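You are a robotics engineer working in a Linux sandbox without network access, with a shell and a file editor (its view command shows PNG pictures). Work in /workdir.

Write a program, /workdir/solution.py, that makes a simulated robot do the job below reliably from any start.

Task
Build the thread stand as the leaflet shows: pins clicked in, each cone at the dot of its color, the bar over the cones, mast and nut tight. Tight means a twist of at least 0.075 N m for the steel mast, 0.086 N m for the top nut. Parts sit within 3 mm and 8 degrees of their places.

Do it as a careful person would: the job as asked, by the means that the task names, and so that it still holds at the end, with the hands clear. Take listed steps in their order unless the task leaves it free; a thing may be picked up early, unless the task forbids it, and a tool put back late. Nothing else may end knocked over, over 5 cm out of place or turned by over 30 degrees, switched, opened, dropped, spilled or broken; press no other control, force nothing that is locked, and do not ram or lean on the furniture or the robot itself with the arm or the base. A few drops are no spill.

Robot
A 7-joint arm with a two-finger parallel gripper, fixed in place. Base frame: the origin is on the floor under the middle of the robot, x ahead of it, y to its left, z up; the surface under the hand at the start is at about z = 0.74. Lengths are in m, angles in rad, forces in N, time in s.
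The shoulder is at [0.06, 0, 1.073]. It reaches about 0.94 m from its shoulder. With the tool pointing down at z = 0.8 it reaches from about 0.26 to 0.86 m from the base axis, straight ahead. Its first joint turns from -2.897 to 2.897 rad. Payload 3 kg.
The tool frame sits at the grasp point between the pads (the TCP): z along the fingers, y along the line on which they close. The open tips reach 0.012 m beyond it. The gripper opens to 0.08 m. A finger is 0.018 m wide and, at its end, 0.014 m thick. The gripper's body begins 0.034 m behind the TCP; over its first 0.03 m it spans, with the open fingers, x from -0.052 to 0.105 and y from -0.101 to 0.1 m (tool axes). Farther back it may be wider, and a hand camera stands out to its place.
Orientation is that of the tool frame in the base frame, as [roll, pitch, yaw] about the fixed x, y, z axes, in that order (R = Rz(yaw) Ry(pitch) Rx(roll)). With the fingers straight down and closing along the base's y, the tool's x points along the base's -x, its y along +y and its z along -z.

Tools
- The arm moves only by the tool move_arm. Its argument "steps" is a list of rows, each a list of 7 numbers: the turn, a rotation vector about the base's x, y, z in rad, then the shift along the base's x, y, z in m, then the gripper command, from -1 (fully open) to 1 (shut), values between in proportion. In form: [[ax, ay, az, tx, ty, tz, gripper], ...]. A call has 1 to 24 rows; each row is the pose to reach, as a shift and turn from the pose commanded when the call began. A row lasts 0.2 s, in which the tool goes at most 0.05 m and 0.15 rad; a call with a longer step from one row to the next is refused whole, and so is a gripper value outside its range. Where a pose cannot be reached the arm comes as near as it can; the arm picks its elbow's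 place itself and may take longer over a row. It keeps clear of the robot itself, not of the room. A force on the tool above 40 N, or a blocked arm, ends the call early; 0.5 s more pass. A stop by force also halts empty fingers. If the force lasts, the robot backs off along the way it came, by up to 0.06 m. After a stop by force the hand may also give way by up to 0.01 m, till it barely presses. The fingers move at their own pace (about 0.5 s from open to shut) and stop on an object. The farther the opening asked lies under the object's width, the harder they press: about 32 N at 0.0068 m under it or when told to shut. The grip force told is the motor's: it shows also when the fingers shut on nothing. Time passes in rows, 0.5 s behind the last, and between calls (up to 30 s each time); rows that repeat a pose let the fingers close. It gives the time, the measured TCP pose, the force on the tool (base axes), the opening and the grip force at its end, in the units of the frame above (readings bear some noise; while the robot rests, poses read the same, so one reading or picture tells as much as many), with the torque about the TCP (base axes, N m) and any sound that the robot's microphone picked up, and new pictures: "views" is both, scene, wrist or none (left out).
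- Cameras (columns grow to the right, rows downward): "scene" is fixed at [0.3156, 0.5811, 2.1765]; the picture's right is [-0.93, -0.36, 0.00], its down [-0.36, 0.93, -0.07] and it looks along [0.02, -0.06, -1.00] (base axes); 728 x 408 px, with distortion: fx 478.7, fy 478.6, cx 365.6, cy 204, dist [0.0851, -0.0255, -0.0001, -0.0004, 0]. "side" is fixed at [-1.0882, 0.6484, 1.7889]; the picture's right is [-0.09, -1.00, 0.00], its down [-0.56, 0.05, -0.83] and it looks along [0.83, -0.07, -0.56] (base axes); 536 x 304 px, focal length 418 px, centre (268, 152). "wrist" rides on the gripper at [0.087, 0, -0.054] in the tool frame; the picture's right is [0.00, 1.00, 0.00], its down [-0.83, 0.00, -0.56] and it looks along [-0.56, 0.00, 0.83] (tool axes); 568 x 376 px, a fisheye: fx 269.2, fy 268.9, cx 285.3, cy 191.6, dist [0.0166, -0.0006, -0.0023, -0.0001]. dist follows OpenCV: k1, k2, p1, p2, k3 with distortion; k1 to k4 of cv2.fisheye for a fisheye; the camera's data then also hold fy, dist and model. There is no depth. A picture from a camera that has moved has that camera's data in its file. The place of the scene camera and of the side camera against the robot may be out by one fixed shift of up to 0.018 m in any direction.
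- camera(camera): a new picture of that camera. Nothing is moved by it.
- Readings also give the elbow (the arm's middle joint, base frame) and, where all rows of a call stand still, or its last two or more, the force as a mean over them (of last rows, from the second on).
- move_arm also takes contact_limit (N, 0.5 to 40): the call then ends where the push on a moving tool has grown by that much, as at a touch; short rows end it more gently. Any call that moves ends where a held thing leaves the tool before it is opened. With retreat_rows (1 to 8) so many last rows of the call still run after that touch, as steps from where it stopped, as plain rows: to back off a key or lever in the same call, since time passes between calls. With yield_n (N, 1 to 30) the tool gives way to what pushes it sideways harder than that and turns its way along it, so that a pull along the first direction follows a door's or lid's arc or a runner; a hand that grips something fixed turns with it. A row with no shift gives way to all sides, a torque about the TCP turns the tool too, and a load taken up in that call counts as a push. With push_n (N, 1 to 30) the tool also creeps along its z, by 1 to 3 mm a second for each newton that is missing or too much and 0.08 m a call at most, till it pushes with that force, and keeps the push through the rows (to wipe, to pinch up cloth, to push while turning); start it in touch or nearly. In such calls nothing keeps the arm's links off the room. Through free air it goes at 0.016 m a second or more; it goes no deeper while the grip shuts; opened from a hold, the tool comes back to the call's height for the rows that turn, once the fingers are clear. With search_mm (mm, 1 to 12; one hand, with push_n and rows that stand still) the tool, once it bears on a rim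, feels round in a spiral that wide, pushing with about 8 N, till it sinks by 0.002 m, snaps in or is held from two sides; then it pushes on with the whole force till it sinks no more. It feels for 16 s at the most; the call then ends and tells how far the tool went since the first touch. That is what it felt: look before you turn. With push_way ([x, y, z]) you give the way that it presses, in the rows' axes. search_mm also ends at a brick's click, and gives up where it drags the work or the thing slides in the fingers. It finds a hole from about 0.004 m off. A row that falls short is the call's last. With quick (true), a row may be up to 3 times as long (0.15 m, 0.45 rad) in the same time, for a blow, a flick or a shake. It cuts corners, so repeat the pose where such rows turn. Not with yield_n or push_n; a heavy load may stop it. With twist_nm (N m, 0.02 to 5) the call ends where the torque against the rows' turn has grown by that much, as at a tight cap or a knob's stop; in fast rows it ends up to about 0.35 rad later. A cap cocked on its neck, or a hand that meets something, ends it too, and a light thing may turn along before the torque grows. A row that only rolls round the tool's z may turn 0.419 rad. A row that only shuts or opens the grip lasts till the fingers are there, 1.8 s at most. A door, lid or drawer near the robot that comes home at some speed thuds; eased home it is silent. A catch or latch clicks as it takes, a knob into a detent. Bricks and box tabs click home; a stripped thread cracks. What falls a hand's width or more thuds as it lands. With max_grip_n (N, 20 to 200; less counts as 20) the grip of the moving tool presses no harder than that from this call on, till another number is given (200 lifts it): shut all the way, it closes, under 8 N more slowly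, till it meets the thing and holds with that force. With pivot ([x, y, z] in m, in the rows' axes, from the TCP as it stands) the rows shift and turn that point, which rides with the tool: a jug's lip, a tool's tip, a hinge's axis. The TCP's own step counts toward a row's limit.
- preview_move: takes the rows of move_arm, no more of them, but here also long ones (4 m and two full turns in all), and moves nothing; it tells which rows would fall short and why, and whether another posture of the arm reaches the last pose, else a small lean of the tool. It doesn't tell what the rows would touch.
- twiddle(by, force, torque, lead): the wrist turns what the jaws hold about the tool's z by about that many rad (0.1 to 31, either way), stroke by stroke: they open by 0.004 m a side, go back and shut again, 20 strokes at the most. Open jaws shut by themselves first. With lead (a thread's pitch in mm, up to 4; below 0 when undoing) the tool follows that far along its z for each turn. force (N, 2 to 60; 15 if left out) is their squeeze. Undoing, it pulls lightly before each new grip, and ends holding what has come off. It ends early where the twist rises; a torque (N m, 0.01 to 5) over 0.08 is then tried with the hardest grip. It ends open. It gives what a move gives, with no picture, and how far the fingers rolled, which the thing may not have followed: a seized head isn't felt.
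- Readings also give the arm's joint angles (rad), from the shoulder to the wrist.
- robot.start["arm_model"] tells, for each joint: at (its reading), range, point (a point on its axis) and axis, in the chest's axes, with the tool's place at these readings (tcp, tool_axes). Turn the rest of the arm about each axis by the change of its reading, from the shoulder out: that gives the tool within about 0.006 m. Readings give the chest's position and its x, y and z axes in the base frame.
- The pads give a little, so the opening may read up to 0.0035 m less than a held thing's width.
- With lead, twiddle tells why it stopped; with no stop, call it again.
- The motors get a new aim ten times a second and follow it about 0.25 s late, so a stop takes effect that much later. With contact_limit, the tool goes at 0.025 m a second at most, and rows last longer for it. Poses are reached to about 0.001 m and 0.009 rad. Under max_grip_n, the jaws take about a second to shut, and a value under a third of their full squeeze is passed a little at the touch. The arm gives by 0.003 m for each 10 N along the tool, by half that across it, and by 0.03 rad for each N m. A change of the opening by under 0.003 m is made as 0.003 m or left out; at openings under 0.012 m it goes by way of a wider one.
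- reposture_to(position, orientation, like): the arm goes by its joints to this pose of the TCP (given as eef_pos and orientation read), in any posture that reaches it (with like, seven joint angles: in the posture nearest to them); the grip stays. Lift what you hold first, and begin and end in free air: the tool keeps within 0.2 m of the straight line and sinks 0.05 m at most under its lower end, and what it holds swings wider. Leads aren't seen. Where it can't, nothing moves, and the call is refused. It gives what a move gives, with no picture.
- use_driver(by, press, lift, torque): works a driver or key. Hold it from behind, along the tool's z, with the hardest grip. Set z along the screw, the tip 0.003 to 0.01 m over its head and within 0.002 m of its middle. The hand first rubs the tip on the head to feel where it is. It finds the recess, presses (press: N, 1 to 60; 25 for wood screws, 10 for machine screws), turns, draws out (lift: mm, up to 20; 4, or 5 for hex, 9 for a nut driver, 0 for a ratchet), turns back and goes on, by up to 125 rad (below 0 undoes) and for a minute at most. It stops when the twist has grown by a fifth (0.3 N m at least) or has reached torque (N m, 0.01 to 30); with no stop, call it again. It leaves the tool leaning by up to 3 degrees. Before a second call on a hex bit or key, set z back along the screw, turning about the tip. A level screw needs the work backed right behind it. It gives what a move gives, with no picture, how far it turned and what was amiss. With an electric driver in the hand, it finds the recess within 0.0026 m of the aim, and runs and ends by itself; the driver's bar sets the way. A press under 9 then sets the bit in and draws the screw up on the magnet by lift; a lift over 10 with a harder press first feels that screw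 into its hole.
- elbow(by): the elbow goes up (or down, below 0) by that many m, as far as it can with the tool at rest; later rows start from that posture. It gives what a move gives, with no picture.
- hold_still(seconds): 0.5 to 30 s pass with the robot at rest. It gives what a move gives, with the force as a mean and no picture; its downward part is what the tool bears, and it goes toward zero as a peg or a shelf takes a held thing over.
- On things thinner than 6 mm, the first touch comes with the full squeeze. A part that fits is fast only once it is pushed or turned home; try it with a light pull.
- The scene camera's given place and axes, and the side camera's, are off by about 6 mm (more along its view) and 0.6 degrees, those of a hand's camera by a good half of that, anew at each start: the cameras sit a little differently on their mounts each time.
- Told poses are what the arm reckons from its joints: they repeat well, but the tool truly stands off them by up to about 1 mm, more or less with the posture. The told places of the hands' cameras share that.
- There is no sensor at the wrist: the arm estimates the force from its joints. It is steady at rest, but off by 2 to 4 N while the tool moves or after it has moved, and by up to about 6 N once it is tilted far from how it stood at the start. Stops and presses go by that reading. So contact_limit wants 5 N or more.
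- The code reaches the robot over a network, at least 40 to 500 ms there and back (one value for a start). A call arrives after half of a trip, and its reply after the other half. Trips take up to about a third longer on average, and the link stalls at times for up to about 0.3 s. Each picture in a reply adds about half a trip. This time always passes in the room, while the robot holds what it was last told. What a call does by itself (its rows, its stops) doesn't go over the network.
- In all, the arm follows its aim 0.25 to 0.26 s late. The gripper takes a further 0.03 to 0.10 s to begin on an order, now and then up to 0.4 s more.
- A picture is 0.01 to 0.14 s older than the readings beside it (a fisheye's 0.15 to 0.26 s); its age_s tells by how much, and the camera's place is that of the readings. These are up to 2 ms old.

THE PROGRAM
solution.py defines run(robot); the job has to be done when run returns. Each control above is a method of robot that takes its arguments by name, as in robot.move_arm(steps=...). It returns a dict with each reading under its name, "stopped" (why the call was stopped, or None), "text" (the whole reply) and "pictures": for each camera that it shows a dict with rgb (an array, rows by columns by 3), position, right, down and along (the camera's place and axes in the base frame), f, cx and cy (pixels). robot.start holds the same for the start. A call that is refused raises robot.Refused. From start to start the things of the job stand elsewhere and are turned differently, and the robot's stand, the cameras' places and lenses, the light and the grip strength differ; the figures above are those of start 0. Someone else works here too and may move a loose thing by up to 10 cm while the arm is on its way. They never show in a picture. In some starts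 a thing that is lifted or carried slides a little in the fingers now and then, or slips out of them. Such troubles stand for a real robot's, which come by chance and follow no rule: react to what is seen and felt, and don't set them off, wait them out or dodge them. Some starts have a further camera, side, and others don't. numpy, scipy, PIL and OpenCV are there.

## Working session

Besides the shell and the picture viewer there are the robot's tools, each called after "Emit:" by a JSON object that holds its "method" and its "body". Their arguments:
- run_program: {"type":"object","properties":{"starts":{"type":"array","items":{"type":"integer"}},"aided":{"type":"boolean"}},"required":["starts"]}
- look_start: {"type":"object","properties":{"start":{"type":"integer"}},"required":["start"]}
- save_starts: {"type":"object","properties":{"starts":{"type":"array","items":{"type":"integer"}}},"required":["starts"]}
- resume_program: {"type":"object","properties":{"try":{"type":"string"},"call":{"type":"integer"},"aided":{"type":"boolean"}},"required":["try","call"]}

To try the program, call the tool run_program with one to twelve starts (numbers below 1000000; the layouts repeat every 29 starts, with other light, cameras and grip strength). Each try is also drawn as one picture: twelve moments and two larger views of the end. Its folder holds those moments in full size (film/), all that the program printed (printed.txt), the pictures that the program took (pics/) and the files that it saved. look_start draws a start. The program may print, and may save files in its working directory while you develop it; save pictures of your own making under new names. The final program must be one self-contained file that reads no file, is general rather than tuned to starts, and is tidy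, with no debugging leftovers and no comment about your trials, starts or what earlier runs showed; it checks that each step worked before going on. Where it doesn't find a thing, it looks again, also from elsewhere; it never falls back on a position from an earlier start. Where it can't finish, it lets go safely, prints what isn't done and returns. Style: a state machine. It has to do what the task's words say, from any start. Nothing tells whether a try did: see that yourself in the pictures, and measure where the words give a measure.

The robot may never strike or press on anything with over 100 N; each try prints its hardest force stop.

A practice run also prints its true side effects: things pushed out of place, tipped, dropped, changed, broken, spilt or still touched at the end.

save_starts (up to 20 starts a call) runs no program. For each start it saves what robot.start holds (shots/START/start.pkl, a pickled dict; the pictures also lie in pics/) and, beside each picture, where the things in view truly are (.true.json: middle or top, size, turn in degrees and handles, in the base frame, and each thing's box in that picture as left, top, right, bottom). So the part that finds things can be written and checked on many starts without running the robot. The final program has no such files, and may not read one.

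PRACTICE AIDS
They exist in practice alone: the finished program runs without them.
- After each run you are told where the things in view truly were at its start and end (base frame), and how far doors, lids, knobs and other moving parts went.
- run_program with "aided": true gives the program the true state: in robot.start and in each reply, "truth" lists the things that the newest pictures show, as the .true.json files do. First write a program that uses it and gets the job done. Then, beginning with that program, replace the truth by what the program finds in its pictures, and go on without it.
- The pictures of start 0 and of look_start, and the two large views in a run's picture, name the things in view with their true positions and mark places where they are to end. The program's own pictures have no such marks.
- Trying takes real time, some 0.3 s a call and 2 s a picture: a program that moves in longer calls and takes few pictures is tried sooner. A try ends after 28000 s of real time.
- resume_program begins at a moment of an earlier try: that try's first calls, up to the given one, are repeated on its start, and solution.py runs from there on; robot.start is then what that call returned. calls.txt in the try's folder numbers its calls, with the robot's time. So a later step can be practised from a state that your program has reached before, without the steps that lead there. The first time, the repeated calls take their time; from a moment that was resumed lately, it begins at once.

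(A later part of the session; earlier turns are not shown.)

```bash
cd /workdir && sed -n 1,400p src/h_build.py
```

```text
# ---------------------------------------------------------------- the job

class State(Enum):
    EXPLORE = auto()
    SURVEY = auto()
    CHOOSE = auto()
    DRAG = auto()
    INSPECT = auto()
    PICK = auto()
    CARRY = auto()
    FIT = auto()
    TIGHTEN = auto()
    VERIFY = auto()
    ALIGN = auto()
    SET_DOWN = auto()
    RECOVER = auto()
    FINISH = auto()
    END = auto()


@dataclass
class Job:
    """One part on its way: to a station on the base, or (station None) to a handier spot on the table."""
    thing: Thing
    station: float
    pick: Pose
    place: Pose


class Builder:
    SURVEY_HEIGHT, LOOK_HEIGHT = 1.12, 1.05
    WIDEST_AZIMUTH = 2.05
    FAIR = 0.25                 # the merit of a job that needs no preparing
    MOST_SETBACKS = 8           # in a row, with no part fitted in between

    def __init__(self, robot):
        self.arm = Arm(robot)
        self.planner = Planner(robot.start)
        self.scene = Scene()
        self.scene.table = table_colour(robot.start["pictures"]["wrist"])
        self.span = None            # the azimuths between which the table lies
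        self.tour = []              # the poses from which the table was first seen, with their views
        self.job = self.load = None
        self.felt = None            # the pixels that a pad filled when it was taken
        self.foreseen = []          # parts for which it is settled whether they can wait where they are
        self.spares_shifted = []    # where spare cones were put that stood in the way
        self.bar_skew = self.bar_aim = 0.0
        self.setbacks = 0

    def run(self, state=State.EXPLORE):
        while state is not State.END:
            CHECKPOINT(self, state)
            try:
                state = getattr(self, state.name.lower())()
            except (Setback, self.arm.robot.Refused) as setback:
                print(f"{state.name.lower()}: {setback}")
                self.setbacks += 1
                state = State.END if state is State.FINISH else State.RECOVER
        left = [f"{len(self.scene.open_places(kind))} x {kind}" for kind in ORDER if self.scene.open_places(kind)]
        print("Not done: " + ", ".join(left) if left else "The stand is built.")

    # ---- going

    def holding(self):
        if self.load.kind == "pad":
            return self.arm.reply["grasp_force"] > 0.8
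        return self.arm.width > HANDLING[self.load.kind].width - 0.005

    def check_hold(self):
        if self.load and not self.holding():
            self.arm.line(rest=4)
            if not self.holding():
                kind, self.load = self.load.kind, None
                raise Setback(f"the {kind} slipped out of the fingers")

    def travel(self, goal, **options):
        stopped = None
        for _ in range(3):
            if stopped == Arm.FELL_SHORT or self.arm.twisted():
                self.unwind()
            legs = self.planner.route(self.arm.pose, goal, self.scene.obstacles(), self.arm.opening, self.load)
            stopped = self.arm.follow(legs, **options)
            self.check_hold()
            if not stopped:
                return
            if stopped != Arm.FELL_SHORT and "left the tool" not in stopped:
                break
        raise Setback(f"stopped on the way ({stopped})")

    def rise(self):
        """Goes straight up as far as the arm reaches, then to where it is above everything."""
        pose = self.arm.pose
        z = max(pose.position[2], self.SURVEY_HEIGHT + (HANDLING[self.load.kind].hold_at if self.load else 0.0))
        self.arm.line(self.planner.ceiling(pose, z).position, step=0.02, contact_limit=30)
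        high = self.planner.within_reach(pose.at_height(z))
        if high:
            self.arm.line(high.position, step=0.02)
        return self.arm.position[2] > z - 0.03

    def unwind(self):
        """Gives the joints room again."""
        DBG('   ** unwind', self.arm.joints)
        if self.rise():
            azimuth = np.clip(self.planner.polar(self.arm.position)[1], -self.WIDEST_AZIMUTH, self.WIDEST_AZIMUTH)
            position = self.planner.cartesian(0.6, azimuth, self.arm.position[2] + 0.03)
            plain = self.upright(azimuth, position) if self.load else Pose(position, azimuth)
            self.arm.straighten(self.planner.within_reach(plain))
        DBG('   ** unwound', self.arm.joints)

    # ---- looking

    def view(self):
        return View(self.arm.reply["pictures"]["wrist"], self.scene.mount, self.scene.table,
                    0.0 if self.load else self.arm.width)

    def look_from(self, pose):
        if pose is None:
            raise Setback("no free place to look from")
        self.travel(pose, views="wrist")
        return self.view()

    def viewpoint(self, point, grip, z, slant, aside=0.0):
        return self.planner.viewpoint(point, grip, z, slant, aside, self.scene.obstacles(), self.arm.opening, self.load)

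    def viewpoints(self, centre, points, grip, z, obstacles):
        """Poses near the grip that look at the centre, those first that have the most of the points in view."""
        options = []
        for turn, slant, aside in itertools.product((0, 0.7, -0.7, 1.5, -1.5), (0.3, 0.55), (0, 0.07, -0.07)):
            pose = self.viewpoint(centre, replace(grip, yaw=grip.yaw + turn), z, slant, aside)
            if pose and self.planner.suits(pose):
                seen = sum(would_see(pose, point, obstacles, self.load) for point in points)
                options.append((seen + 3 - 0.8 * abs(turn) - 3 * abs(aside) - slant, pose))
        return ranked(options)

    def lookout(self, azimuth, outer=False):
        azimuth = np.clip(azimuth, -self.WIDEST_AZIMUTH, self.WIDEST_AZIMUTH)
        return Pose(self.planner.cartesian(0.73 if outer else 0.46, azimuth, self.SURVEY_HEIGHT),
                    azimuth, 0.0 if outer else -0.15)

    def arc(self, step, outer):
        """Lookouts from one end of the table to the other, which are other ones after each setback."""
        count = int(np.ptp(self.span) / step) + 2 + self.setbacks % 3
        return [self.lookout(azimuth, outer) for azimuth in np.linspace(*self.span, count)]

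    # ---- states: getting to know the table

    def explore(self):
        """Follows the table to both its ends, finds the base and calibrates the camera on it."""
        def has_table(view, azimuth):
            line = np.array([self.planner.cartesian(radius, azimuth, TABLE) for radius in np.arange(0.4, 0.85, 0.01)])
            return (np.abs(view.sample(line)[:, 1:]).max(1) < 0.12).sum() >= 8

        scene, step = self.scene, 0.33 - 0.04 * (self.setbacks % 3)
        self.arm.line(lift(self.arm.position[:2], self.SURVEY_HEIGHT))
        first = self.planner.polar(self.arm.position)[1]
        inner = {first: self.look_from(self.lookout(first))}
        for way in (step, -step):
            azimuth = first
            while azimuth * np.sign(way) < self.WIDEST_AZIMUTH - 0.15 and has_table(inner[azimuth], azimuth + way):
                azimuth += way
                inner[azimuth] = self.look_from(self.lookout(azimuth))
        scene.table = np.median([table_colour(view.picture) for view in inner.values()], 0)
        self.span = min(inner), max(inner)
        tour = [(self.lookout(azimuth), View(inner[azimuth].picture, scene.mount, scene.table))
                for azimuth in sorted(inner, reverse=True)]
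        tour += [(pose, self.look_from(pose)) for pose in self.arc(0.25, outer=True)]

        base = scene.find_base([view for _, view in tour])
        if not base:
            raise Setback("the base is not to be seen")
        centre, azimuth = lift(base.xy, PLATE), self.planner.polar(base.xy)[1]
        for turn, tilt, slant in ((-1.4, 0, 0.3), (0, 0, 0.3), (1.5, 0, 0.3), (1.5, -0.35, 0.6), (3.0, 0, 0.3)):
            pose = self.viewpoint(centre, Pose(centre, azimuth + turn, tilt), 1.04, slant)
            tour.append((pose, self.look_from(pose)))
        views = [view for _, view in tour]
        scene.calibrate(views, base)
        DBG('mount', scene.mount[:3] * 1e3, np.degrees(scene.mount[3:]), 'views', len(views), 'az', np.degrees(self.span))
        scene.map(views)
        self.tour = tour
        SURVEYED(self)
        return State.CHOOSE

    def survey(self):
        """Looks over the whole table again, from where it was first seen; if setbacks go on, from elsewhere too."""
        self.arm.opening = 0.08
        views = []
        for pose, earlier in self.tour:
            views.append(self.look_from(pose))
            views[-1].earlier = earlier
        if self.setbacks > 2:
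            views += [self.look_from(pose) for pose in self.arc(0.25, outer=self.setbacks % 2)]
        self.scene.map(views)
        SURVEYED(self)
        return State.CHOOSE

    # ---- states: deciding

    def pick_grips(self, thing, obstacles, thorough=False):
        """The ways to hold the thing where it stands. A thorough search also takes a pad short of its middle."""
        handling = HANDLING[thing.kind]
        yaws = np.r_[Planner.YAWS, Planner.YAWS + np.radians(5)] if thorough else Planner.YAWS
        return self.planner.grips(lift(thing.xy, thing.foot + handling.hold_at),
                                  thing.yaw + np.array([0, np.pi]) if thing.kind == "bar" else yaws,
                                  obstacles, handling.opening, 0.04,
                                  insets=(0.0, 0.003, 0.006) if thorough and thing.kind == "pad" else (0.0,))

    def place_grips(self, kind, station, scene):
        handling, base = HANDLING[kind], scene.base
        yaws = base.yaw + (np.array([0, np.pi]) if kind == "bar" else Planner.YAWS)
        return self.planner.grips(lift(base.at(station), handling.release + handling.hold_at), yaws,
                                  scene.obstacles(but_station=station), handling.opening,
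                                  handling.entry - handling.release + 0.022, 1.5 if kind in THREAD_PITCH else 0.0)

    @staticmethod
    def match(thing, station, picks, places):
        """The best job that takes the thing and leaves it with the hand at one and the same tilt."""
        lean_cost = 2.0 if thing.kind in THREAD_PITCH else 0.3
        return best_of((a * b / (1 + lean_cost * abs(pick.tilt)), Job(thing, station, pick, place))
                       for (a, pick), (b, place) in zip(picks, places))

    def choose(self):
        """Settles which part goes where next, and how the hand stands at both ends."""
        scene, kind = self.scene, self.scene.step
        if kind is None:
            return State.FINISH
        self.planner.daring = 0.001 * np.clip(self.setbacks - 1, 0, 5)
        if self.plan_ahead():
            return State.INSPECT
        stations = scene.open_places(kind)
        things = list(dict.fromkeys(thing for x in stations for thing in scene.candidates(kind, x)))
        if not things:
            raise Setback(f"no {kind} is to be seen")
        picks = {thing: self.pick_grips(thing, scene.obstacles(but=thing)) for thing in things}
        places = {x: self.place_grips(kind, x, scene) for x in stations}
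        for thing in things:
            if kind == "pad" and thing.foot > TABLE:
                picks[thing] = []
                if self.plan_drag(thing, 0.0):
                    return State.DRAG
        jobs = {(thing, x): self.match(thing, x, picks[thing], places[x])
                for x in stations for thing in scene.candidates(kind, x)}
        pairings = itertools.permutations(things + [None] * (len(stations) - len(things)), len(stations))
        chosen = max(([jobs[pair] for pair in zip(pairing, stations) if pair in jobs] for pairing in pairings),
                     key=lambda chosen: sum(np.log(1 + 1000 * merit) for merit, _ in chosen))
        merit, self.job = next((option for option in chosen if option[0] > self.FAIR), best_of(chosen))
        if merit <= self.FAIR and kind not in ROD_IN_RACK:
            for thing in things:
                ease = best_of(picks[thing])[0]
                if picks[thing] and self.plan_relay(thing, scene, merit):
                    return State.INSPECT
                if ease < 0.5 and self.plan_drag(thing, ease):
                    return State.DRAG
                if ease < 0.5 and self.plan_clearing(thing, ease):
                    return State.INSPECT
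        if merit == 0:
            raise Setback(f"the hand has no room to take a {kind} to its place")
        CHOSEN(self, merit)
        return State.INSPECT

    def plan_ahead(self):
        """Plans to move a part while that is still easy, if the growing stand would bar the way to it."""
        for thing in self.scene.loose:
            if thing.kind in SIGHT_HEIGHT and thing not in self.foreseen and self.scene.wanted(thing):
                self.foreseen.append(thing)
                if thing.kind != self.scene.step:
                    then = self.scene.ahead(thing.kind)
                    ease = best_of(self.pick_grips(thing, then.obstacles(but=thing)))[0]
                    DBG('  ahead', thing.kind, thing.xy, ease) if ease < 0.5 else None
                    if ease < 0.3 and self.plan_relay(thing, then, ease + 0.1):
                        return True
        return False

    def plan_relay(self, thing, then, to_beat):
        """Plans to set the thing down at a spot where it is easier to take in the scene as it is then."""
        kind, others, later = thing.kind, self.scene.obstacles(but=thing), then.obstacles(but=thing)
        picks = self.pick_grips(thing, others, thorough=True)
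        ease = best_of(picks)[0]
        if kind == "bar" or ease < to_beat + 0.1:
            return False
        ends = [self.place_grips(kind, x, then) for x in then.open_places(kind) if thing in then.candidates(kind, x)]
        if max(best_of(places)[0] for places in ends) < to_beat + 0.2:
            return False
        spots = [spot for spot in self.scene.free_spots(thing) if 0.52 < self.planner.polar(spot.xy)[0] < 0.76]
        for spot in spots[:120:3]:
            merit, job = self.match(thing, None, picks, self.pick_grips(spot, others))
            if merit > 0.5 * ease:
                grips = self.pick_grips(spot, later)
                onward = max(self.match(thing, None, grips, places)[0] for places in ends)
                if onward > max(to_beat + 0.1, self.FAIR) and best_of(grips)[0] > 0.6:
                    self.job = job
                    CHOSEN(self, merit)
                    return True
        return False

    def plan_slide(self, moved, starts, opening, longest, outcome, least):
        """Plans the straight move of a thing, by one of the poses, whose outcome is best and over least."""
        others, best = self.scene.obstacles(but=moved), (least, None)
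        for spot in self.scene.slides(moved, longest):
            stroke = self.planner.stroke(starts, spot.xy - moved.xy, others, opening)
            if stroke:
                best = best_of([best, (outcome(spot), stroke)])
            if best[0] > 0.75:
                break
        if best[1]:
            self.job = Job(moved, None, *best[1])
            CHOSEN(self, -best[0])
        return bool(best[1])

    def plan_clearing(self, thing, ease):
        """Plans to set a neighbour aside if that makes room for the hand; a spare cone by a little, and once."""
        scene = self.scene
        for other in scene.loose:
            shifted = any(np.linalg.norm(other.xy - xy) < 0.015 for xy in self.spares_shifted)
            if other is thing or other.kind not in SIGHT_HEIGHT or shifted or np.linalg.norm(other.xy - thing.xy) > 0.25:
                continue
            rest = [standing for standing in scene.things(but=thing) if standing is not other]

            def outcome(*spot):
                return best_of(self.pick_grips(thing, cloud([*rest, *spot])))[0]

            starts = ranked(self.pick_grips(other, scene.obstacles(but=other)))
            if outcome() > ease + 0.2 and self.plan_slide(other, starts, HANDLING[other.kind].opening,
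                                                          0.12 if scene.wanted(other) else 0.03, outcome, ease + 0.15):
                if not scene.wanted(other):
                    self.spares_shifted.append(self.job.place.position[:2])
                return True
        return False

    def plan_drag(self, thing, ease):
        """Plans to slide a flat part with the fingertips to where the hand has more room for it."""
        if thing.kind not in ("pad", "bar", "nut"):
            return False
        others = self.scene.obstacles(but=thing)
        for reach in (0.008, 0.016) if thing.kind == "pad" else (0.0,):
            starts = self.planner.touches(lift(thing.xy + reach * circle(8 if reach else 1), thing.top), others)
            if self.plan_slide(thing, starts, DRAG_OPENING, 0.12,
                               lambda spot: best_of(self.pick_grips(spot, others))[0], ease + 0.2):
                return True
        return False

    # ---- states: fetching a part

    def drag(self):
        """Puts the fingertips on a flat part and slides it along."""
        arm, thing, start, end = self.arm, self.job.thing, self.job.pick, self.job.place
        arm.opening = DRAG_OPENING
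        view = self.look_from(self.viewpoint(lift(thing.xy, thing.top), start, self.LOOK_HEIGHT, 0.3))
        self.scene.check(view)
        arm.raise_elbow()
        self.scene.loose.remove(thing)
        view = self.look_from(self.planner.within_reach(start.at_height(start.position[2] + 0.028)))
        if not self.still_there(view, thing):
            raise Setback(f"the {thing.kind} is no longer where it was")
        arm.steer(np.zeros(3), start.position[:2], start.axes, start.position[2] + np.array([0.018, 0.01]), contact_limit=7)
        for _ in range(3):
            arm.shift(start.position[2] - 0.012 - arm.position[2], step=0.002, contact_limit=5)
            DBG('  touch', (arm.position - start.position) * 1e3, arm.reply['ft_force'], arm.reply['stopped'])
            if arm.position[2] < start.position[2] + 0.003:
                break
        arm.shift(-0.002, rest=1)
        DBG('  press', (arm.position - start.position) * 1e3, arm.reply['ft_force'])
        arm.line(arm.aim + end.position - start.position, step=0.005, contact_limit=20, views="wrist")
        DBG('  dragged', (arm.position - end.position) * 1e3, arm.reply['stopped'], arm.reply['ft_force'], PIC())
        arm.shift(0.03, step=0.01)
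        self.setbacks += 1
        return State.RECOVER

    def inspect(self):
        """Looks whether the part and what stands round it are still there, and measures its place."""
        thing, grip = self.job.thing, self.job.pick
        self.arm.opening = HANDLING[thing.kind].opening
        is_rod = thing.kind in ROD_IN_RACK
        point = lift(thing.xy, np.mean(ROD_IN_RACK[thing.kind][1:]) if is_rod else thing.top)
        views = [self.look_from(self.viewpoint(point, grip, self.LOOK_HEIGHT, 0.35 if is_rod else 0.3, aside))
                 for aside in ((0.09, -0.09) if is_rod else (0.0,))]
        self.scene.check(views[-1])
        self.arm.raise_elbow()
        if is_rod:
            xy, evidence = find_rod(views, thing.xy, *ROD_IN_RACK[thing.kind])
            DBG('  rod', round(evidence, 2))
            xy = xy if evidence > 0.35 else None
        elif thing.kind == "bar":
            bar = fit_rigid(thing, bar_marks(views[0], thing, 0.008))
            xy = bar and bar.xy
            if bar:
                self.job.pick = replace(grip, yaw=grip.yaw + wrap(bar.yaw - thing.yaw))
                thing.yaw = bar.yaw
        else:
            slant = 0.55 - 0.12 * (self.setbacks % 3)
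            xy = measure_round(self.look_from(self.viewpoint(point, grip, thing.top + 0.06, slant)), thing)
        if xy is None:
            raise Setback(f"the {thing.kind} is no longer where it was")
        DBG('  seen', (xy - thing.xy) * 1e3)
        self.job.pick = replace(self.job.pick, position=grip.position + lift(xy - thing.xy, 0.0))
        thing.xy = xy
        return State.PICK

    def still_there(self, view, thing):
        """A last glance from just above the part."""
```

```bash
cd /workdir && sed -n 400,720p src/h_build.py; cat src/z_debug.py
```

```text
        """A last glance from just above the part."""
        if thing.kind == "bar":
            return bool(bar_marks(view, thing, 0.003))
        if thing.kind in ROD_IN_RACK:
            return True
        if thing.kind in ("nut", "pad"):
            redness = view.sample(lift(thing.xy + (RADIUS[thing.kind] - 0.006) * circle(12), thing.top))[:, 2]
            DBG('  redness', np.nanmin(redness), np.isfinite(redness).sum())
            return (redness < 0.3).sum() <= 1
        rim = lift(thing.xy + 0.014 * circle(8), thing.top)
        return not view.project(rim)[1].all() or measure_round(view, thing, 0.004) is not None

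    def pick(self):
        """Comes down round the part, shuts the jaws on it and lifts it clear."""
        arm, thing, grip = self.arm, self.job.thing, self.job.pick
        handling, depth = HANDLING[thing.kind], grip.position[2]
        above = max(thing.top + 0.024, depth + 0.02)
        self.scene.loose.remove(thing)
        there = self.still_there(self.look_from(self.planner.within_reach(grip.at_height(above))), thing)
        DBG('  there', there, PIC())
        if not there and self.setbacks < 2:
            raise Setback(f"the {thing.kind} is no longer where it was")
        heights = [above - 0.007, (above + depth) / 2 - 0.003, depth + 0.003, depth]
        arm.steer(np.zeros(3), grip.position[:2], grip.axes, heights, contact_limit=7)
        DBG('  at', (arm.position - grip.position) * 1e3, SWIVEL(self))
        if np.linalg.norm(arm.position - grip.position) > 0.0025:
            raise Setback(f"the fingers did not get round the {thing.kind}")
        arm.set_jaws(handling.squeeze)
        arm.set_jaws(handling.squeeze, rest=14 if thing.kind == "pad" else 0, views="wrist")
        DBG('  grip', arm.width, arm.reply['grasp_force'], PIC())
        if abs(arm.width - handling.width) > 0.004 or arm.reply["grasp_force"] < 0.8:
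            raise Setback(f"the jaws did not get hold of the {thing.kind}")
        up = unit(arm.axes[2] * [1, 0, 1])
        level = arm.axes.T @ lift(thing.xy - arm.position[:2], 0.0) * [1, 0, 1]
        self.load = Load(thing.kind, level - up * (arm.position[2] - thing.foot),
                         np.column_stack([np.cross([0, 1, 0], up), [0, 1, 0], up]))
        self.felt = felt_pixels(self.view(), thing) if thing.kind == "pad" else None
        for _ in range(2):
            stopped = arm.shift(depth + 0.036 - arm.position[2], step=0.006, contact_limit=20)
            self.check_hold()
            if not stopped:
                return State.SET_DOWN if self.job.station is None else State.CARRY
        raise Setback(f"the {thing.kind} did not come up")

    def upright(self, yaw, position):
        """The pose at which the load hangs upright."""
        up = self.load.axes[:, 2]
        return Pose(position, yaw, np.arctan2(-up[0], -up[2]))

    def hover(self, xy, z, yaw):
        """Brings the load's underside over xy at the height z, upright, and looks."""
        pose = self.upright(yaw, None)
        return self.look_from(self.planner.within_reach(replace(pose, position=lift(xy, z) - pose.axes @ self.load.foot)))

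    def carry(self):
        """Takes the part over its place, looks where the base is now and how the part sits in the hand."""
        scene, job = self.scene, self.job
        low = HANDLING[self.load.kind].entry + 0.03
        view = self.hover(scene.base.at(job.station), low, job.place.yaw)
        if not scene.track_base(view):
            grip = Pose(self.arm.position, job.place.yaw, self.arm.pose.tilt)
            poses = self.viewpoints(lift(scene.base.at(job.station), PLATE), scene.landmarks(), grip,
                                    max(grip.position[2], 1.02), scene.obstacles())
            if not any(scene.track_base(self.look_from(pose)) for pose in poses[:7:3]):
                raise Setback("the base is no longer where it was")
            view = self.hover(scene.base.at(job.station), low, job.place.yaw)
        DBG('  arrive', PIC(), self.arm.width)
        self.arm.raise_elbow()
        if self.load.kind == "pad": DBG('  felt', self.felt.sum(), (view.redness()[self.felt] < 0.25).sum())
        if self.load.kind == "pad" and (view.redness()[self.felt] < 0.25).sum() > 50 and self.setbacks < 3:
            raise Setback("the pad has slid in the fingers")
        return State.FIT

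    # ---- states: fitting it

    @property
    def foot(self):
        """Where the underside of the load is."""
        return self.arm.position + self.arm.axes @ self.load.foot

    def lower(self, z):
        """Lowers the load's underside to z, or till it bears on something; mere rubbing does not stop it."""
        for _ in range(5):
            before = self.foot[2]
            stopped = self.arm.shift(z - before, step=0.003, rest=1, contact_limit=6)
            self.check_hold()
            if not stopped or before - self.foot[2] < 0.0015 or self.foot[2] < z + 0.002:
                break

    def press(self, force, rows, **options):
        self.arm.line(rest=rows, push_n=force, push_way=[0, 0, -1], **options)
        self.check_hold()

    def approach(self, xy, axes, entry, goal):
        """Lowers the load at xy, well aimed by the time it gets to the entry, on to the goal or till it bears."""
        heights = entry + np.array([0.020, 0.013, 0.008, 0.005, 0.0025])
        self.arm.sounds = ""
        self.arm.steer(self.load.foot, xy, axes, heights, contact_limit=7)
        self.check_hold()
        DBG('  over', (self.foot - lift(xy, entry)) * 1e3, SWIVEL(self))
        self.lower(goal)
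        DBG('  lowered', (self.foot - lift(xy, entry)) * 1e3, self.arm.sounds)

    def tap_round(self, xy):
        """Taps the load down at places round xy till it sinks. A pin with play would follow a rubbing search."""
        landed = self.foot[2]
        for offset in np.r_[0.002 * circle(6), 0.004 * circle(12)]:
            self.arm.shift(landed + 0.006 - self.foot[2], step=0.005)
            self.arm.steer(self.load.foot, xy + offset, self.arm.axes, [landed + 0.003], contact_limit=7)
            self.lower(landed - 0.007)
            DBG('  search tap', offset * 1e3, (self.foot - lift(xy, landed)) * 1e3)
            if self.foot[2] < landed - 0.004:
                return True
        return False

    def put_on(self, xy, axes, entry, goal):
        """Lowers the load onto the pin or into the hole at xy, and feels for it if need be. Did it go in?

        A part that has slid down in the fingers bears too early, so the height alone doesn't tell.
        """
        self.approach(xy, axes, entry, goal)
        found = self.foot[2] < entry - 0.0025 or self.arm.clicked()
        if not found and self.load.kind != "pad":
            if self.load.kind in ("holder", "cone"):
                found = self.tap_round(xy)
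            else:
                self.press(8, 3, search_mm=6 if self.load.retries else 4)
                found = "sank" in (self.arm.reply["stopped"] or "") or self.arm.clicked()
                DBG('  search', (self.foot - lift(xy, entry)) * 1e3, self.arm.sounds, (self.arm.reply['stopped'] or '')[17:50])
            self.lower(goal)
        return found or self.foot[2] < entry - 0.0025

    def let_go(self):
        opening, self.load = HANDLING[self.load.kind].opening, None
        self.arm.set_jaws(opening)
        self.arm.aim_at_reading()

    def fit(self):
        """Brings the part down to its seat or onto its thread."""
        kind, place = self.load.kind, self.job.place
        handling = HANDLING[kind]
        yaw = place.yaw
        if kind == "bar":
            yaw += wrap(2 * (self.scene.base.yaw - yaw)) / 2
        goal = handling.release - (0.003 if handling.release == handling.seat else 0.0)
        if not self.put_on(self.scene.base.at(self.job.station), self.upright(yaw, place.position).axes, handling.entry, goal):
            raise Setback(f"the {kind} did not find its place")
        if kind in THREAD_PITCH:
            return State.TIGHTEN
        if kind == "pin":
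            self.click_in()
        elif kind != "pad" and self.foot[2] > (handling.entry + handling.release) / 2:
            raise Setback(f"the {kind} got stuck on its way down")
        self.let_go()
        self.arm.withdraw()
        return State.VERIFY

    def click_in(self):
        for force in (25, 30, 30):
            self.press(force, 7)
            DBG('  press', force, self.arm.sounds, (self.foot[2] - HANDLING['pin'].seat) * 1e3)
            if self.arm.clicked():
                return
        raise Setback("the pin did not click in")

    def screw_down(self, kind):
        """Turns the part in the jaws until it is tight. Returns how far its thread went in."""
        turned = 0.0
        for _ in range(5):
            rolled, tight = self.arm.twiddle(20, THREAD_PITCH[kind])
            DBG('  twiddle', self.arm.position[2], rolled, self.arm.reply.get('heard'), self.arm.reply['stopped'])
            turned += rolled
            if tight:
                break
        self.draw_off(kind)
        if not tight:
            raise Setback(f"the {kind} did not come tight")
        return turned / (2 * np.pi) * THREAD_PITCH[kind] / 1000

    def draw_off(self, kind):
        """Takes the open hand up from a screwed part and turns the wrist back to the middle of its range."""
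        self.arm.set_jaws(HANDLING[kind].opening)
        self.arm.line(self.planner.ceiling(self.arm.pose, self.scene.seated(kind, 0.0).top + 0.035).position, step=0.015)
        self.arm.turn_about(self.arm.aim[:2], self.arm.joints[6] + 0.4)

    def tighten(self):
        """Starts the thread with a quarter turn, then screws the part down until it is tight."""
        arm, kind = self.arm, self.load.kind
        arm.turn_about(self.foot[:2], -np.pi / 2, push_n=5, push_way=[0, 0, -1])
        self.check_hold()
        DBG('  quarter', (self.foot[2] - HANDLING[kind].seat) * 1e3, arm.reply['stopped'])
        self.let_go()
        z = HANDLING[kind].seat + THREAD_LENGTH + HANDLING[kind].hold_at
        arm.steer(np.zeros(3), self.scene.base.xy, pointing(arm.pose.yaw), [z] * 3)
        self.scene.fitted.append((kind, 0.0))
        try:
            travel = self.screw_down(kind)
        finally:
            self.scene.fitted.pop()
        if travel < THREAD_LENGTH / 2:
            raise Setback(f"the {kind} jammed before it was down")
        return State.VERIFY

    def verify(self):
        """Looks whether the part sits where it should, if need be from several sides."""
        scene, kind, station = self.scene, self.job.thing.kind, self.job.station
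        scene.fitted.append((kind, station))
        part, grip = scene.seated(kind, station), Pose(self.arm.position, self.arm.pose.yaw)
        if kind in ("bar", "nut"):
            centre, z = lift(part.xy, 0.90), 1.12
            points = [lift(part.at(x), part.top) for x in STATIONS]
        else:
            centre, z = lift(part.xy, PLATE), self.LOOK_HEIGHT
            points = list(lift(part.xy + 1.3 * RADIUS[kind] * circle(6), part.top if kind != "mast" else 0.85))
        poses = self.viewpoints(centre, 2 * points + scene.landmarks(), grip, z, scene.obstacles(but_station=station))
        for pose in poses[:7:3]:
            view = self.look_from(pose)
            scene.track_base(view)
            skew = scene.bar_skew(view) if kind in ("bar", "nut") else 0.0
            if scene.sits(view, kind, station) and skew is not None:
                break
        else:
            scene.fitted.pop()
            raise Setback(f"the {kind} does not show in its place")
        DBG('  done', PIC(), self.arm.reply['time_s'], 'skew %.1f' % np.degrees(skew) if skew else '')
        self.bar_skew = skew
        if abs(skew) > np.radians(3 if kind == "bar" else 6):
            scene.fitted.pop()
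            return State.ALIGN
        self.setbacks = 0
        scene.check(view)
        return State.CHOOSE

    def reach_round(self, thing, xy, yaw):
        """Brings the open hand down round a part that is on the mast."""
        handling = HANDLING[thing.kind]
        z = thing.foot + handling.hold_at
        self.arm.opening = handling.opening
        self.travel(Pose(lift(xy, z + 0.04), yaw))
        if self.arm.steer(np.zeros(3), xy, pointing(yaw), [z + 0.02, z + 0.008, z], contact_limit=7):
            raise Setback(f"the fingers did not get round the {thing.kind}")

    def align(self):
        """Turns the bar over the cones. A nut that is on is eased for that, and tightened again."""
        arm, scene, kind = self.arm, self.scene, self.job.thing.kind
        self.setbacks += 1
        if self.setbacks > 3:
            print("The bar does not stay over the cones.")
            return State.FINISH
        nut, bar = scene.seated("nut", 0.0), scene.seated("bar", 0.0)
        azimuth = self.planner.polar(nut.xy)[1]
        if kind == "nut":
            self.bar_aim -= self.bar_skew / 2
            self.reach_round(nut, nut.xy, azimuth)
            arm.set_jaws(0.0)
            arm.turn_about(nut.xy, 1.5)
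            self.draw_off("nut")
        bar.yaw += self.bar_skew
        yaw = azimuth + 1.0 + wrap(2 * (bar.yaw - azimuth - 1.0)) / 2
        self.reach_round(bar, bar.xy - 0.032 * heading(yaw), yaw)
        arm.set_jaws(0.0, max_grip_n=20)
        arm.turn_about(bar.xy, self.bar_aim - self.bar_skew)
        arm.line(rest=2)
        arm.set_jaws(HANDLING["bar"].opening, max_grip_n=200)
        if kind == "nut":
            self.reach_round(nut, nut.xy, azimuth)
            self.screw_down("nut")
        return State.VERIFY

    # ---- states: when something has gone wrong

    def set_down(self):
        """Stands the load on its new spot, or back where it came from."""
        job, thing = self.job, self.job.thing
        rest, xy = (job.place, job.place.position[:2]) if job.station is None else (job.pick, thing.xy)
        rest = self.upright(rest.yaw, rest.position)
        entry = RACK if thing.kind in ROD_IN_RACK else TABLE
        self.travel(self.planner.within_reach(rest.at_height(entry + HANDLING[thing.kind].hold_at + 0.03)))
        if thing.kind in ROD_IN_RACK:
            stands = self.put_on(xy, rest.axes, entry, thing.foot - 0.0005) and self.foot[2] < entry - 0.005
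        else:
            self.approach(xy, rest.axes, entry, TABLE - 0.0005)
            stands = self.foot[2] < TABLE + 0.02
        if not stands:
            raise Setback(f"the {thing.kind} could not be set down")
        thing.xy = self.foot[:2]
        self.let_go()
        self.arm.withdraw()
        self.scene.loose.append(thing)
        return State.RECOVER if self.setbacks else State.CHOOSE

    def recover(self):
        """Frees the hand and goes back to looking."""
        if self.load and not self.holding():
            self.load = None
        if self.setbacks > self.MOST_SETBACKS + bool(self.load):
            return State.FINISH
        if self.load:
            self.rise()
            self.load.retries += 1
            return State.CARRY if self.job.station is not None and self.load.retries % 2 else State.SET_DOWN
        if self.job and self.arm.opening < HANDLING[self.job.thing.kind].opening:
            self.arm.set_jaws(HANDLING[self.job.thing.kind].opening)
        self.unwind()
        return State.SURVEY if self.tour else State.EXPLORE

    def finish(self):
        """Lets go of whatever is still held, where it bears on something, and takes the hand clear."""
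        if self.load:
            self.lower(TABLE)
            self.let_go()
        self.rise()
        self.arm.opening = 0.08
        self.travel(self.lookout(self.planner.polar(self.arm.position)[1]))
        return State.END


def run(robot):
    Builder(robot).run()


_N = [0, 0]
np.set_printoptions(precision=2, suppress=True, linewidth=200)
_LOG = [None]
def DBG(*a):
    t = ' '.join(str(round(float(x), 4) if isinstance(x, (float, np.floating)) else x) for x in a).replace('np.float64', '').replace('array', '')
    if _LOG[0]: _LOG[0].write(t + '\n'); _LOG[0].flush()
    else: _print(t)
import builtins
_print = builtins.print
def print(*a):
    _print(*[str(x)[:110] for x in a])
    if _LOG[0]: DBG('>>>', PIC(), *a)
def PIC(): return f'c{_N[0]}/p{_N[1]}'
def SWIVEL(b):
    q = b.arm.reply['joint angles']; pose = b.arm.pose; po = b.planner.posture(pose)
    if po is None: return 'unreach'
    line = unit(po.wrist - b.planner.shoulder); e = np.array(b.arm.reply['elbow']) - b.planner.shoulder
    up = unit(UP - line * line[2]); return 'swivel %.0f' % np.degrees(np.arctan2(e @ np.cross(up, line), e @ up))
class _Counting:
    def __init__(s, r): s.r = r; s.start = r.start; s.Refused = getattr(r, 'Refused', Exception)
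    def __getattr__(s, n):
        f = getattr(s.r, n)
        def g(**k):
            _N[0] += 1
            if n == 'move_arm' and _DROP[0] is not None and len(k['steps']) > _DROP[0]:
                j, _DROP[0] = _DROP[0], None
                rows = [list(r) for r in k['steps'][:j + 3]]; shut = rows[0][6]
                rows += [list(rows[-1]) for _ in range(j + 3 - len(rows))]
                for r in rows[j:]: r[6] = 1 - _DROP[1] / 0.04
                o = f(steps=rows, views='none'); DBG('   ** DROP', PIC(), o.get('heard'), o['eef_pos'])
                o = f(steps=[[0, 0, 0, 0, 0, 0, shut]] * 3, views='none'); _N[0] += 1
                o['stopped'] = 'the held thing left the tool'
                return o
            if n == 'move_arm' and _DROP[0] is not None: _DROP[0] -= len(k['steps'])
            o = f(**k)
            for t in o.get('truth') or []:
                if t['name'] != 'x' and _LOG[0]:
                    with open('truth.jsonl', 'a') as h: h.write(json.dumps([_N[1], t]) + '\n')
            if 'wrist' in (o.get('pictures') or {}): _N[1] += 1; o['pictures']['wrist']['_n'] = _N[1]
            if 'out of reach' in o['text'] and n != 'elbow': DBG('   !!', _N[0], n, 'out of reach', o['joint angles'])
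            if 'left the tool' in o['text'] and 'contact_limit' in k: DBG('   !!', _N[0], n, 'left tool in touch move')
            if _N[0] >= _UNTIL: raise _Stop()
            if o.get('heard') and o['heard'] != 'snap' or o.get('stopped') and 'contact_limit' not in k and 'push_n' not in k and n == 'move_arm': DBG('   !!', _N[0], n, o.get('heard'), o.get('stopped'))
            return o
        return g
_DROP = [None, 0.0]
_DROPS = {}     # (kind, n-th carry) -> share of the way
_CARRIES = {}
import json
_hover, _follow = Builder.hover, Arm.follow
def _hover2(b, *a):
    key = (b.load.kind, _CARRIES.get(b.load.kind, 0))
    if getattr(b.load, 'seen', None) is None:
        b.load.seen = True; _CARRIES[key[0]] = key[1] + 1
        if key in _DROPS: b.arm.share = _DROPS[key]; _DROP[1] = HANDLING[key[0]].opening
    return _hover(b, *a)
def _follow2(arm, legs, **k):
    share = arm.__dict__.pop('share', None)
    if share is not None: _DROP[0] = int(share * sum(len(l) // 2 + 2 for l in legs if len(l) > 1))
    return _follow(arm, legs, **k)
Builder.hover, Arm.follow = _hover2, _follow2
import pickle, sys, types, io, base64, zlib
_CL = [Scene, Thing, Pose, Load, Job, Planner, Arm, Builder, State]
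class _P(pickle.Pickler):
    def persistent_id(s, o):
        if isinstance(o, type) and o in _CL: return o.__name__
        if isinstance(o, State): return 'State.' + o.name
        if isinstance(o, _Counting): return 'None'
        if isinstance(o, View): return '_view(%r, %r)' % (o.picture.get('_n'), o.gap)
    def reducer_override(s, o):
        if type(o) in _CL and not isinstance(o, State):
            d = dict(o.__dict__)
            if type(o) is Arm: d['reply'] = {k: v for k, v in d['reply'].items() if k != 'pictures'}
            return (object.__new__, (type(o),), d)
        return NotImplemented
class _U(pickle.Unpickler):
    def persistent_load(s, p): return eval(p)
def _view(n, gap):
    v = object.__new__(View); v.picture = {'_n': n}; v.gap = gap; return v
def _revive(b, root):
    import glob
    F = sorted(glob.glob(root + '/pics/*_wrist.png'), key=lambda f: int(f.split('/')[-1].split('_')[0]))
    for _, v in getattr(b, 'tour', []):
        n = v.picture['_n']; p = json.load(open(F[n].replace('.png', '.json'))); p['rgb'] = cv2.imread(F[n])[..., ::-1].copy(); p['_n'] = n
        v.__init__(p, b.scene.mount, b.scene.table, v.gap)
    b.root = root
def _dump(o):
    f = io.BytesIO(); _P(f).dump(o); return f.getvalue()
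def _load(b): return _U(io.BytesIO(b)).load()
def CHECKPOINT(b, state):
    if _LOG[0]:
        with open('states.pkl', 'ab') as f: pickle.dump((_N[0], state.name, _dump(b), _N[1]), f)
_RESUME = None
_UNTIL = 1e9
class _Stop(Exception): pass
def run(robot):
    try: _run(robot)
    except _Stop: pass
def _run(robot):
    _LOG[0] = open('debug.txt', 'w')
    r = _Counting(robot)
    if 'SETUP' in globals(): SETUP(robot)
    if _RESUME is None:
        return EXPERIMENT(Builder(r)) if 'EXPERIMENT' in globals() else Builder(r).run()
    n, name, blob, p = pickle.loads(zlib.decompress(base64.b64decode(_RESUME)))
    b = _load(blob); _revive(b, getattr(b, 'root', _ROOT)); b.arm.robot = r; b.arm.reply = robot.start; _N[0] = n
    if 'EXPERIMENT' in globals(): return EXPERIMENT(b)
    b.run(State[name])

def SURVEYED(b):
    c = b.scene
    DBG('survey', PIC(), *[f"{t.kind[:4]}({t.xy[0]:.3f},{t.xy[1]:.3f}" + (f",{np.degrees(t.yaw):.0f})" if t.yaw else f",z{t.foot:.3f})" if t.foot > 0.741 else ")") for t in c.things()[:3] + c.loose])
def CHOSEN(b, merit):
    j = b.job; az = b.planner.polar
    DBG(f'== {j.thing.kind} {j.station} from {j.thing.xy.round(3)} r {az(j.thing.xy)[0]:.2f} tilt {np.degrees(j.pick.tilt):.0f} merit {merit:.2f} rel {np.degrees(wrap(j.pick.yaw - az(j.thing.xy)[1])):.0f} -> {np.degrees(wrap(j.place.yaw - az(j.place.position)[1])):.0f}', j.place.position[:2] if j.station is None else '')
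```

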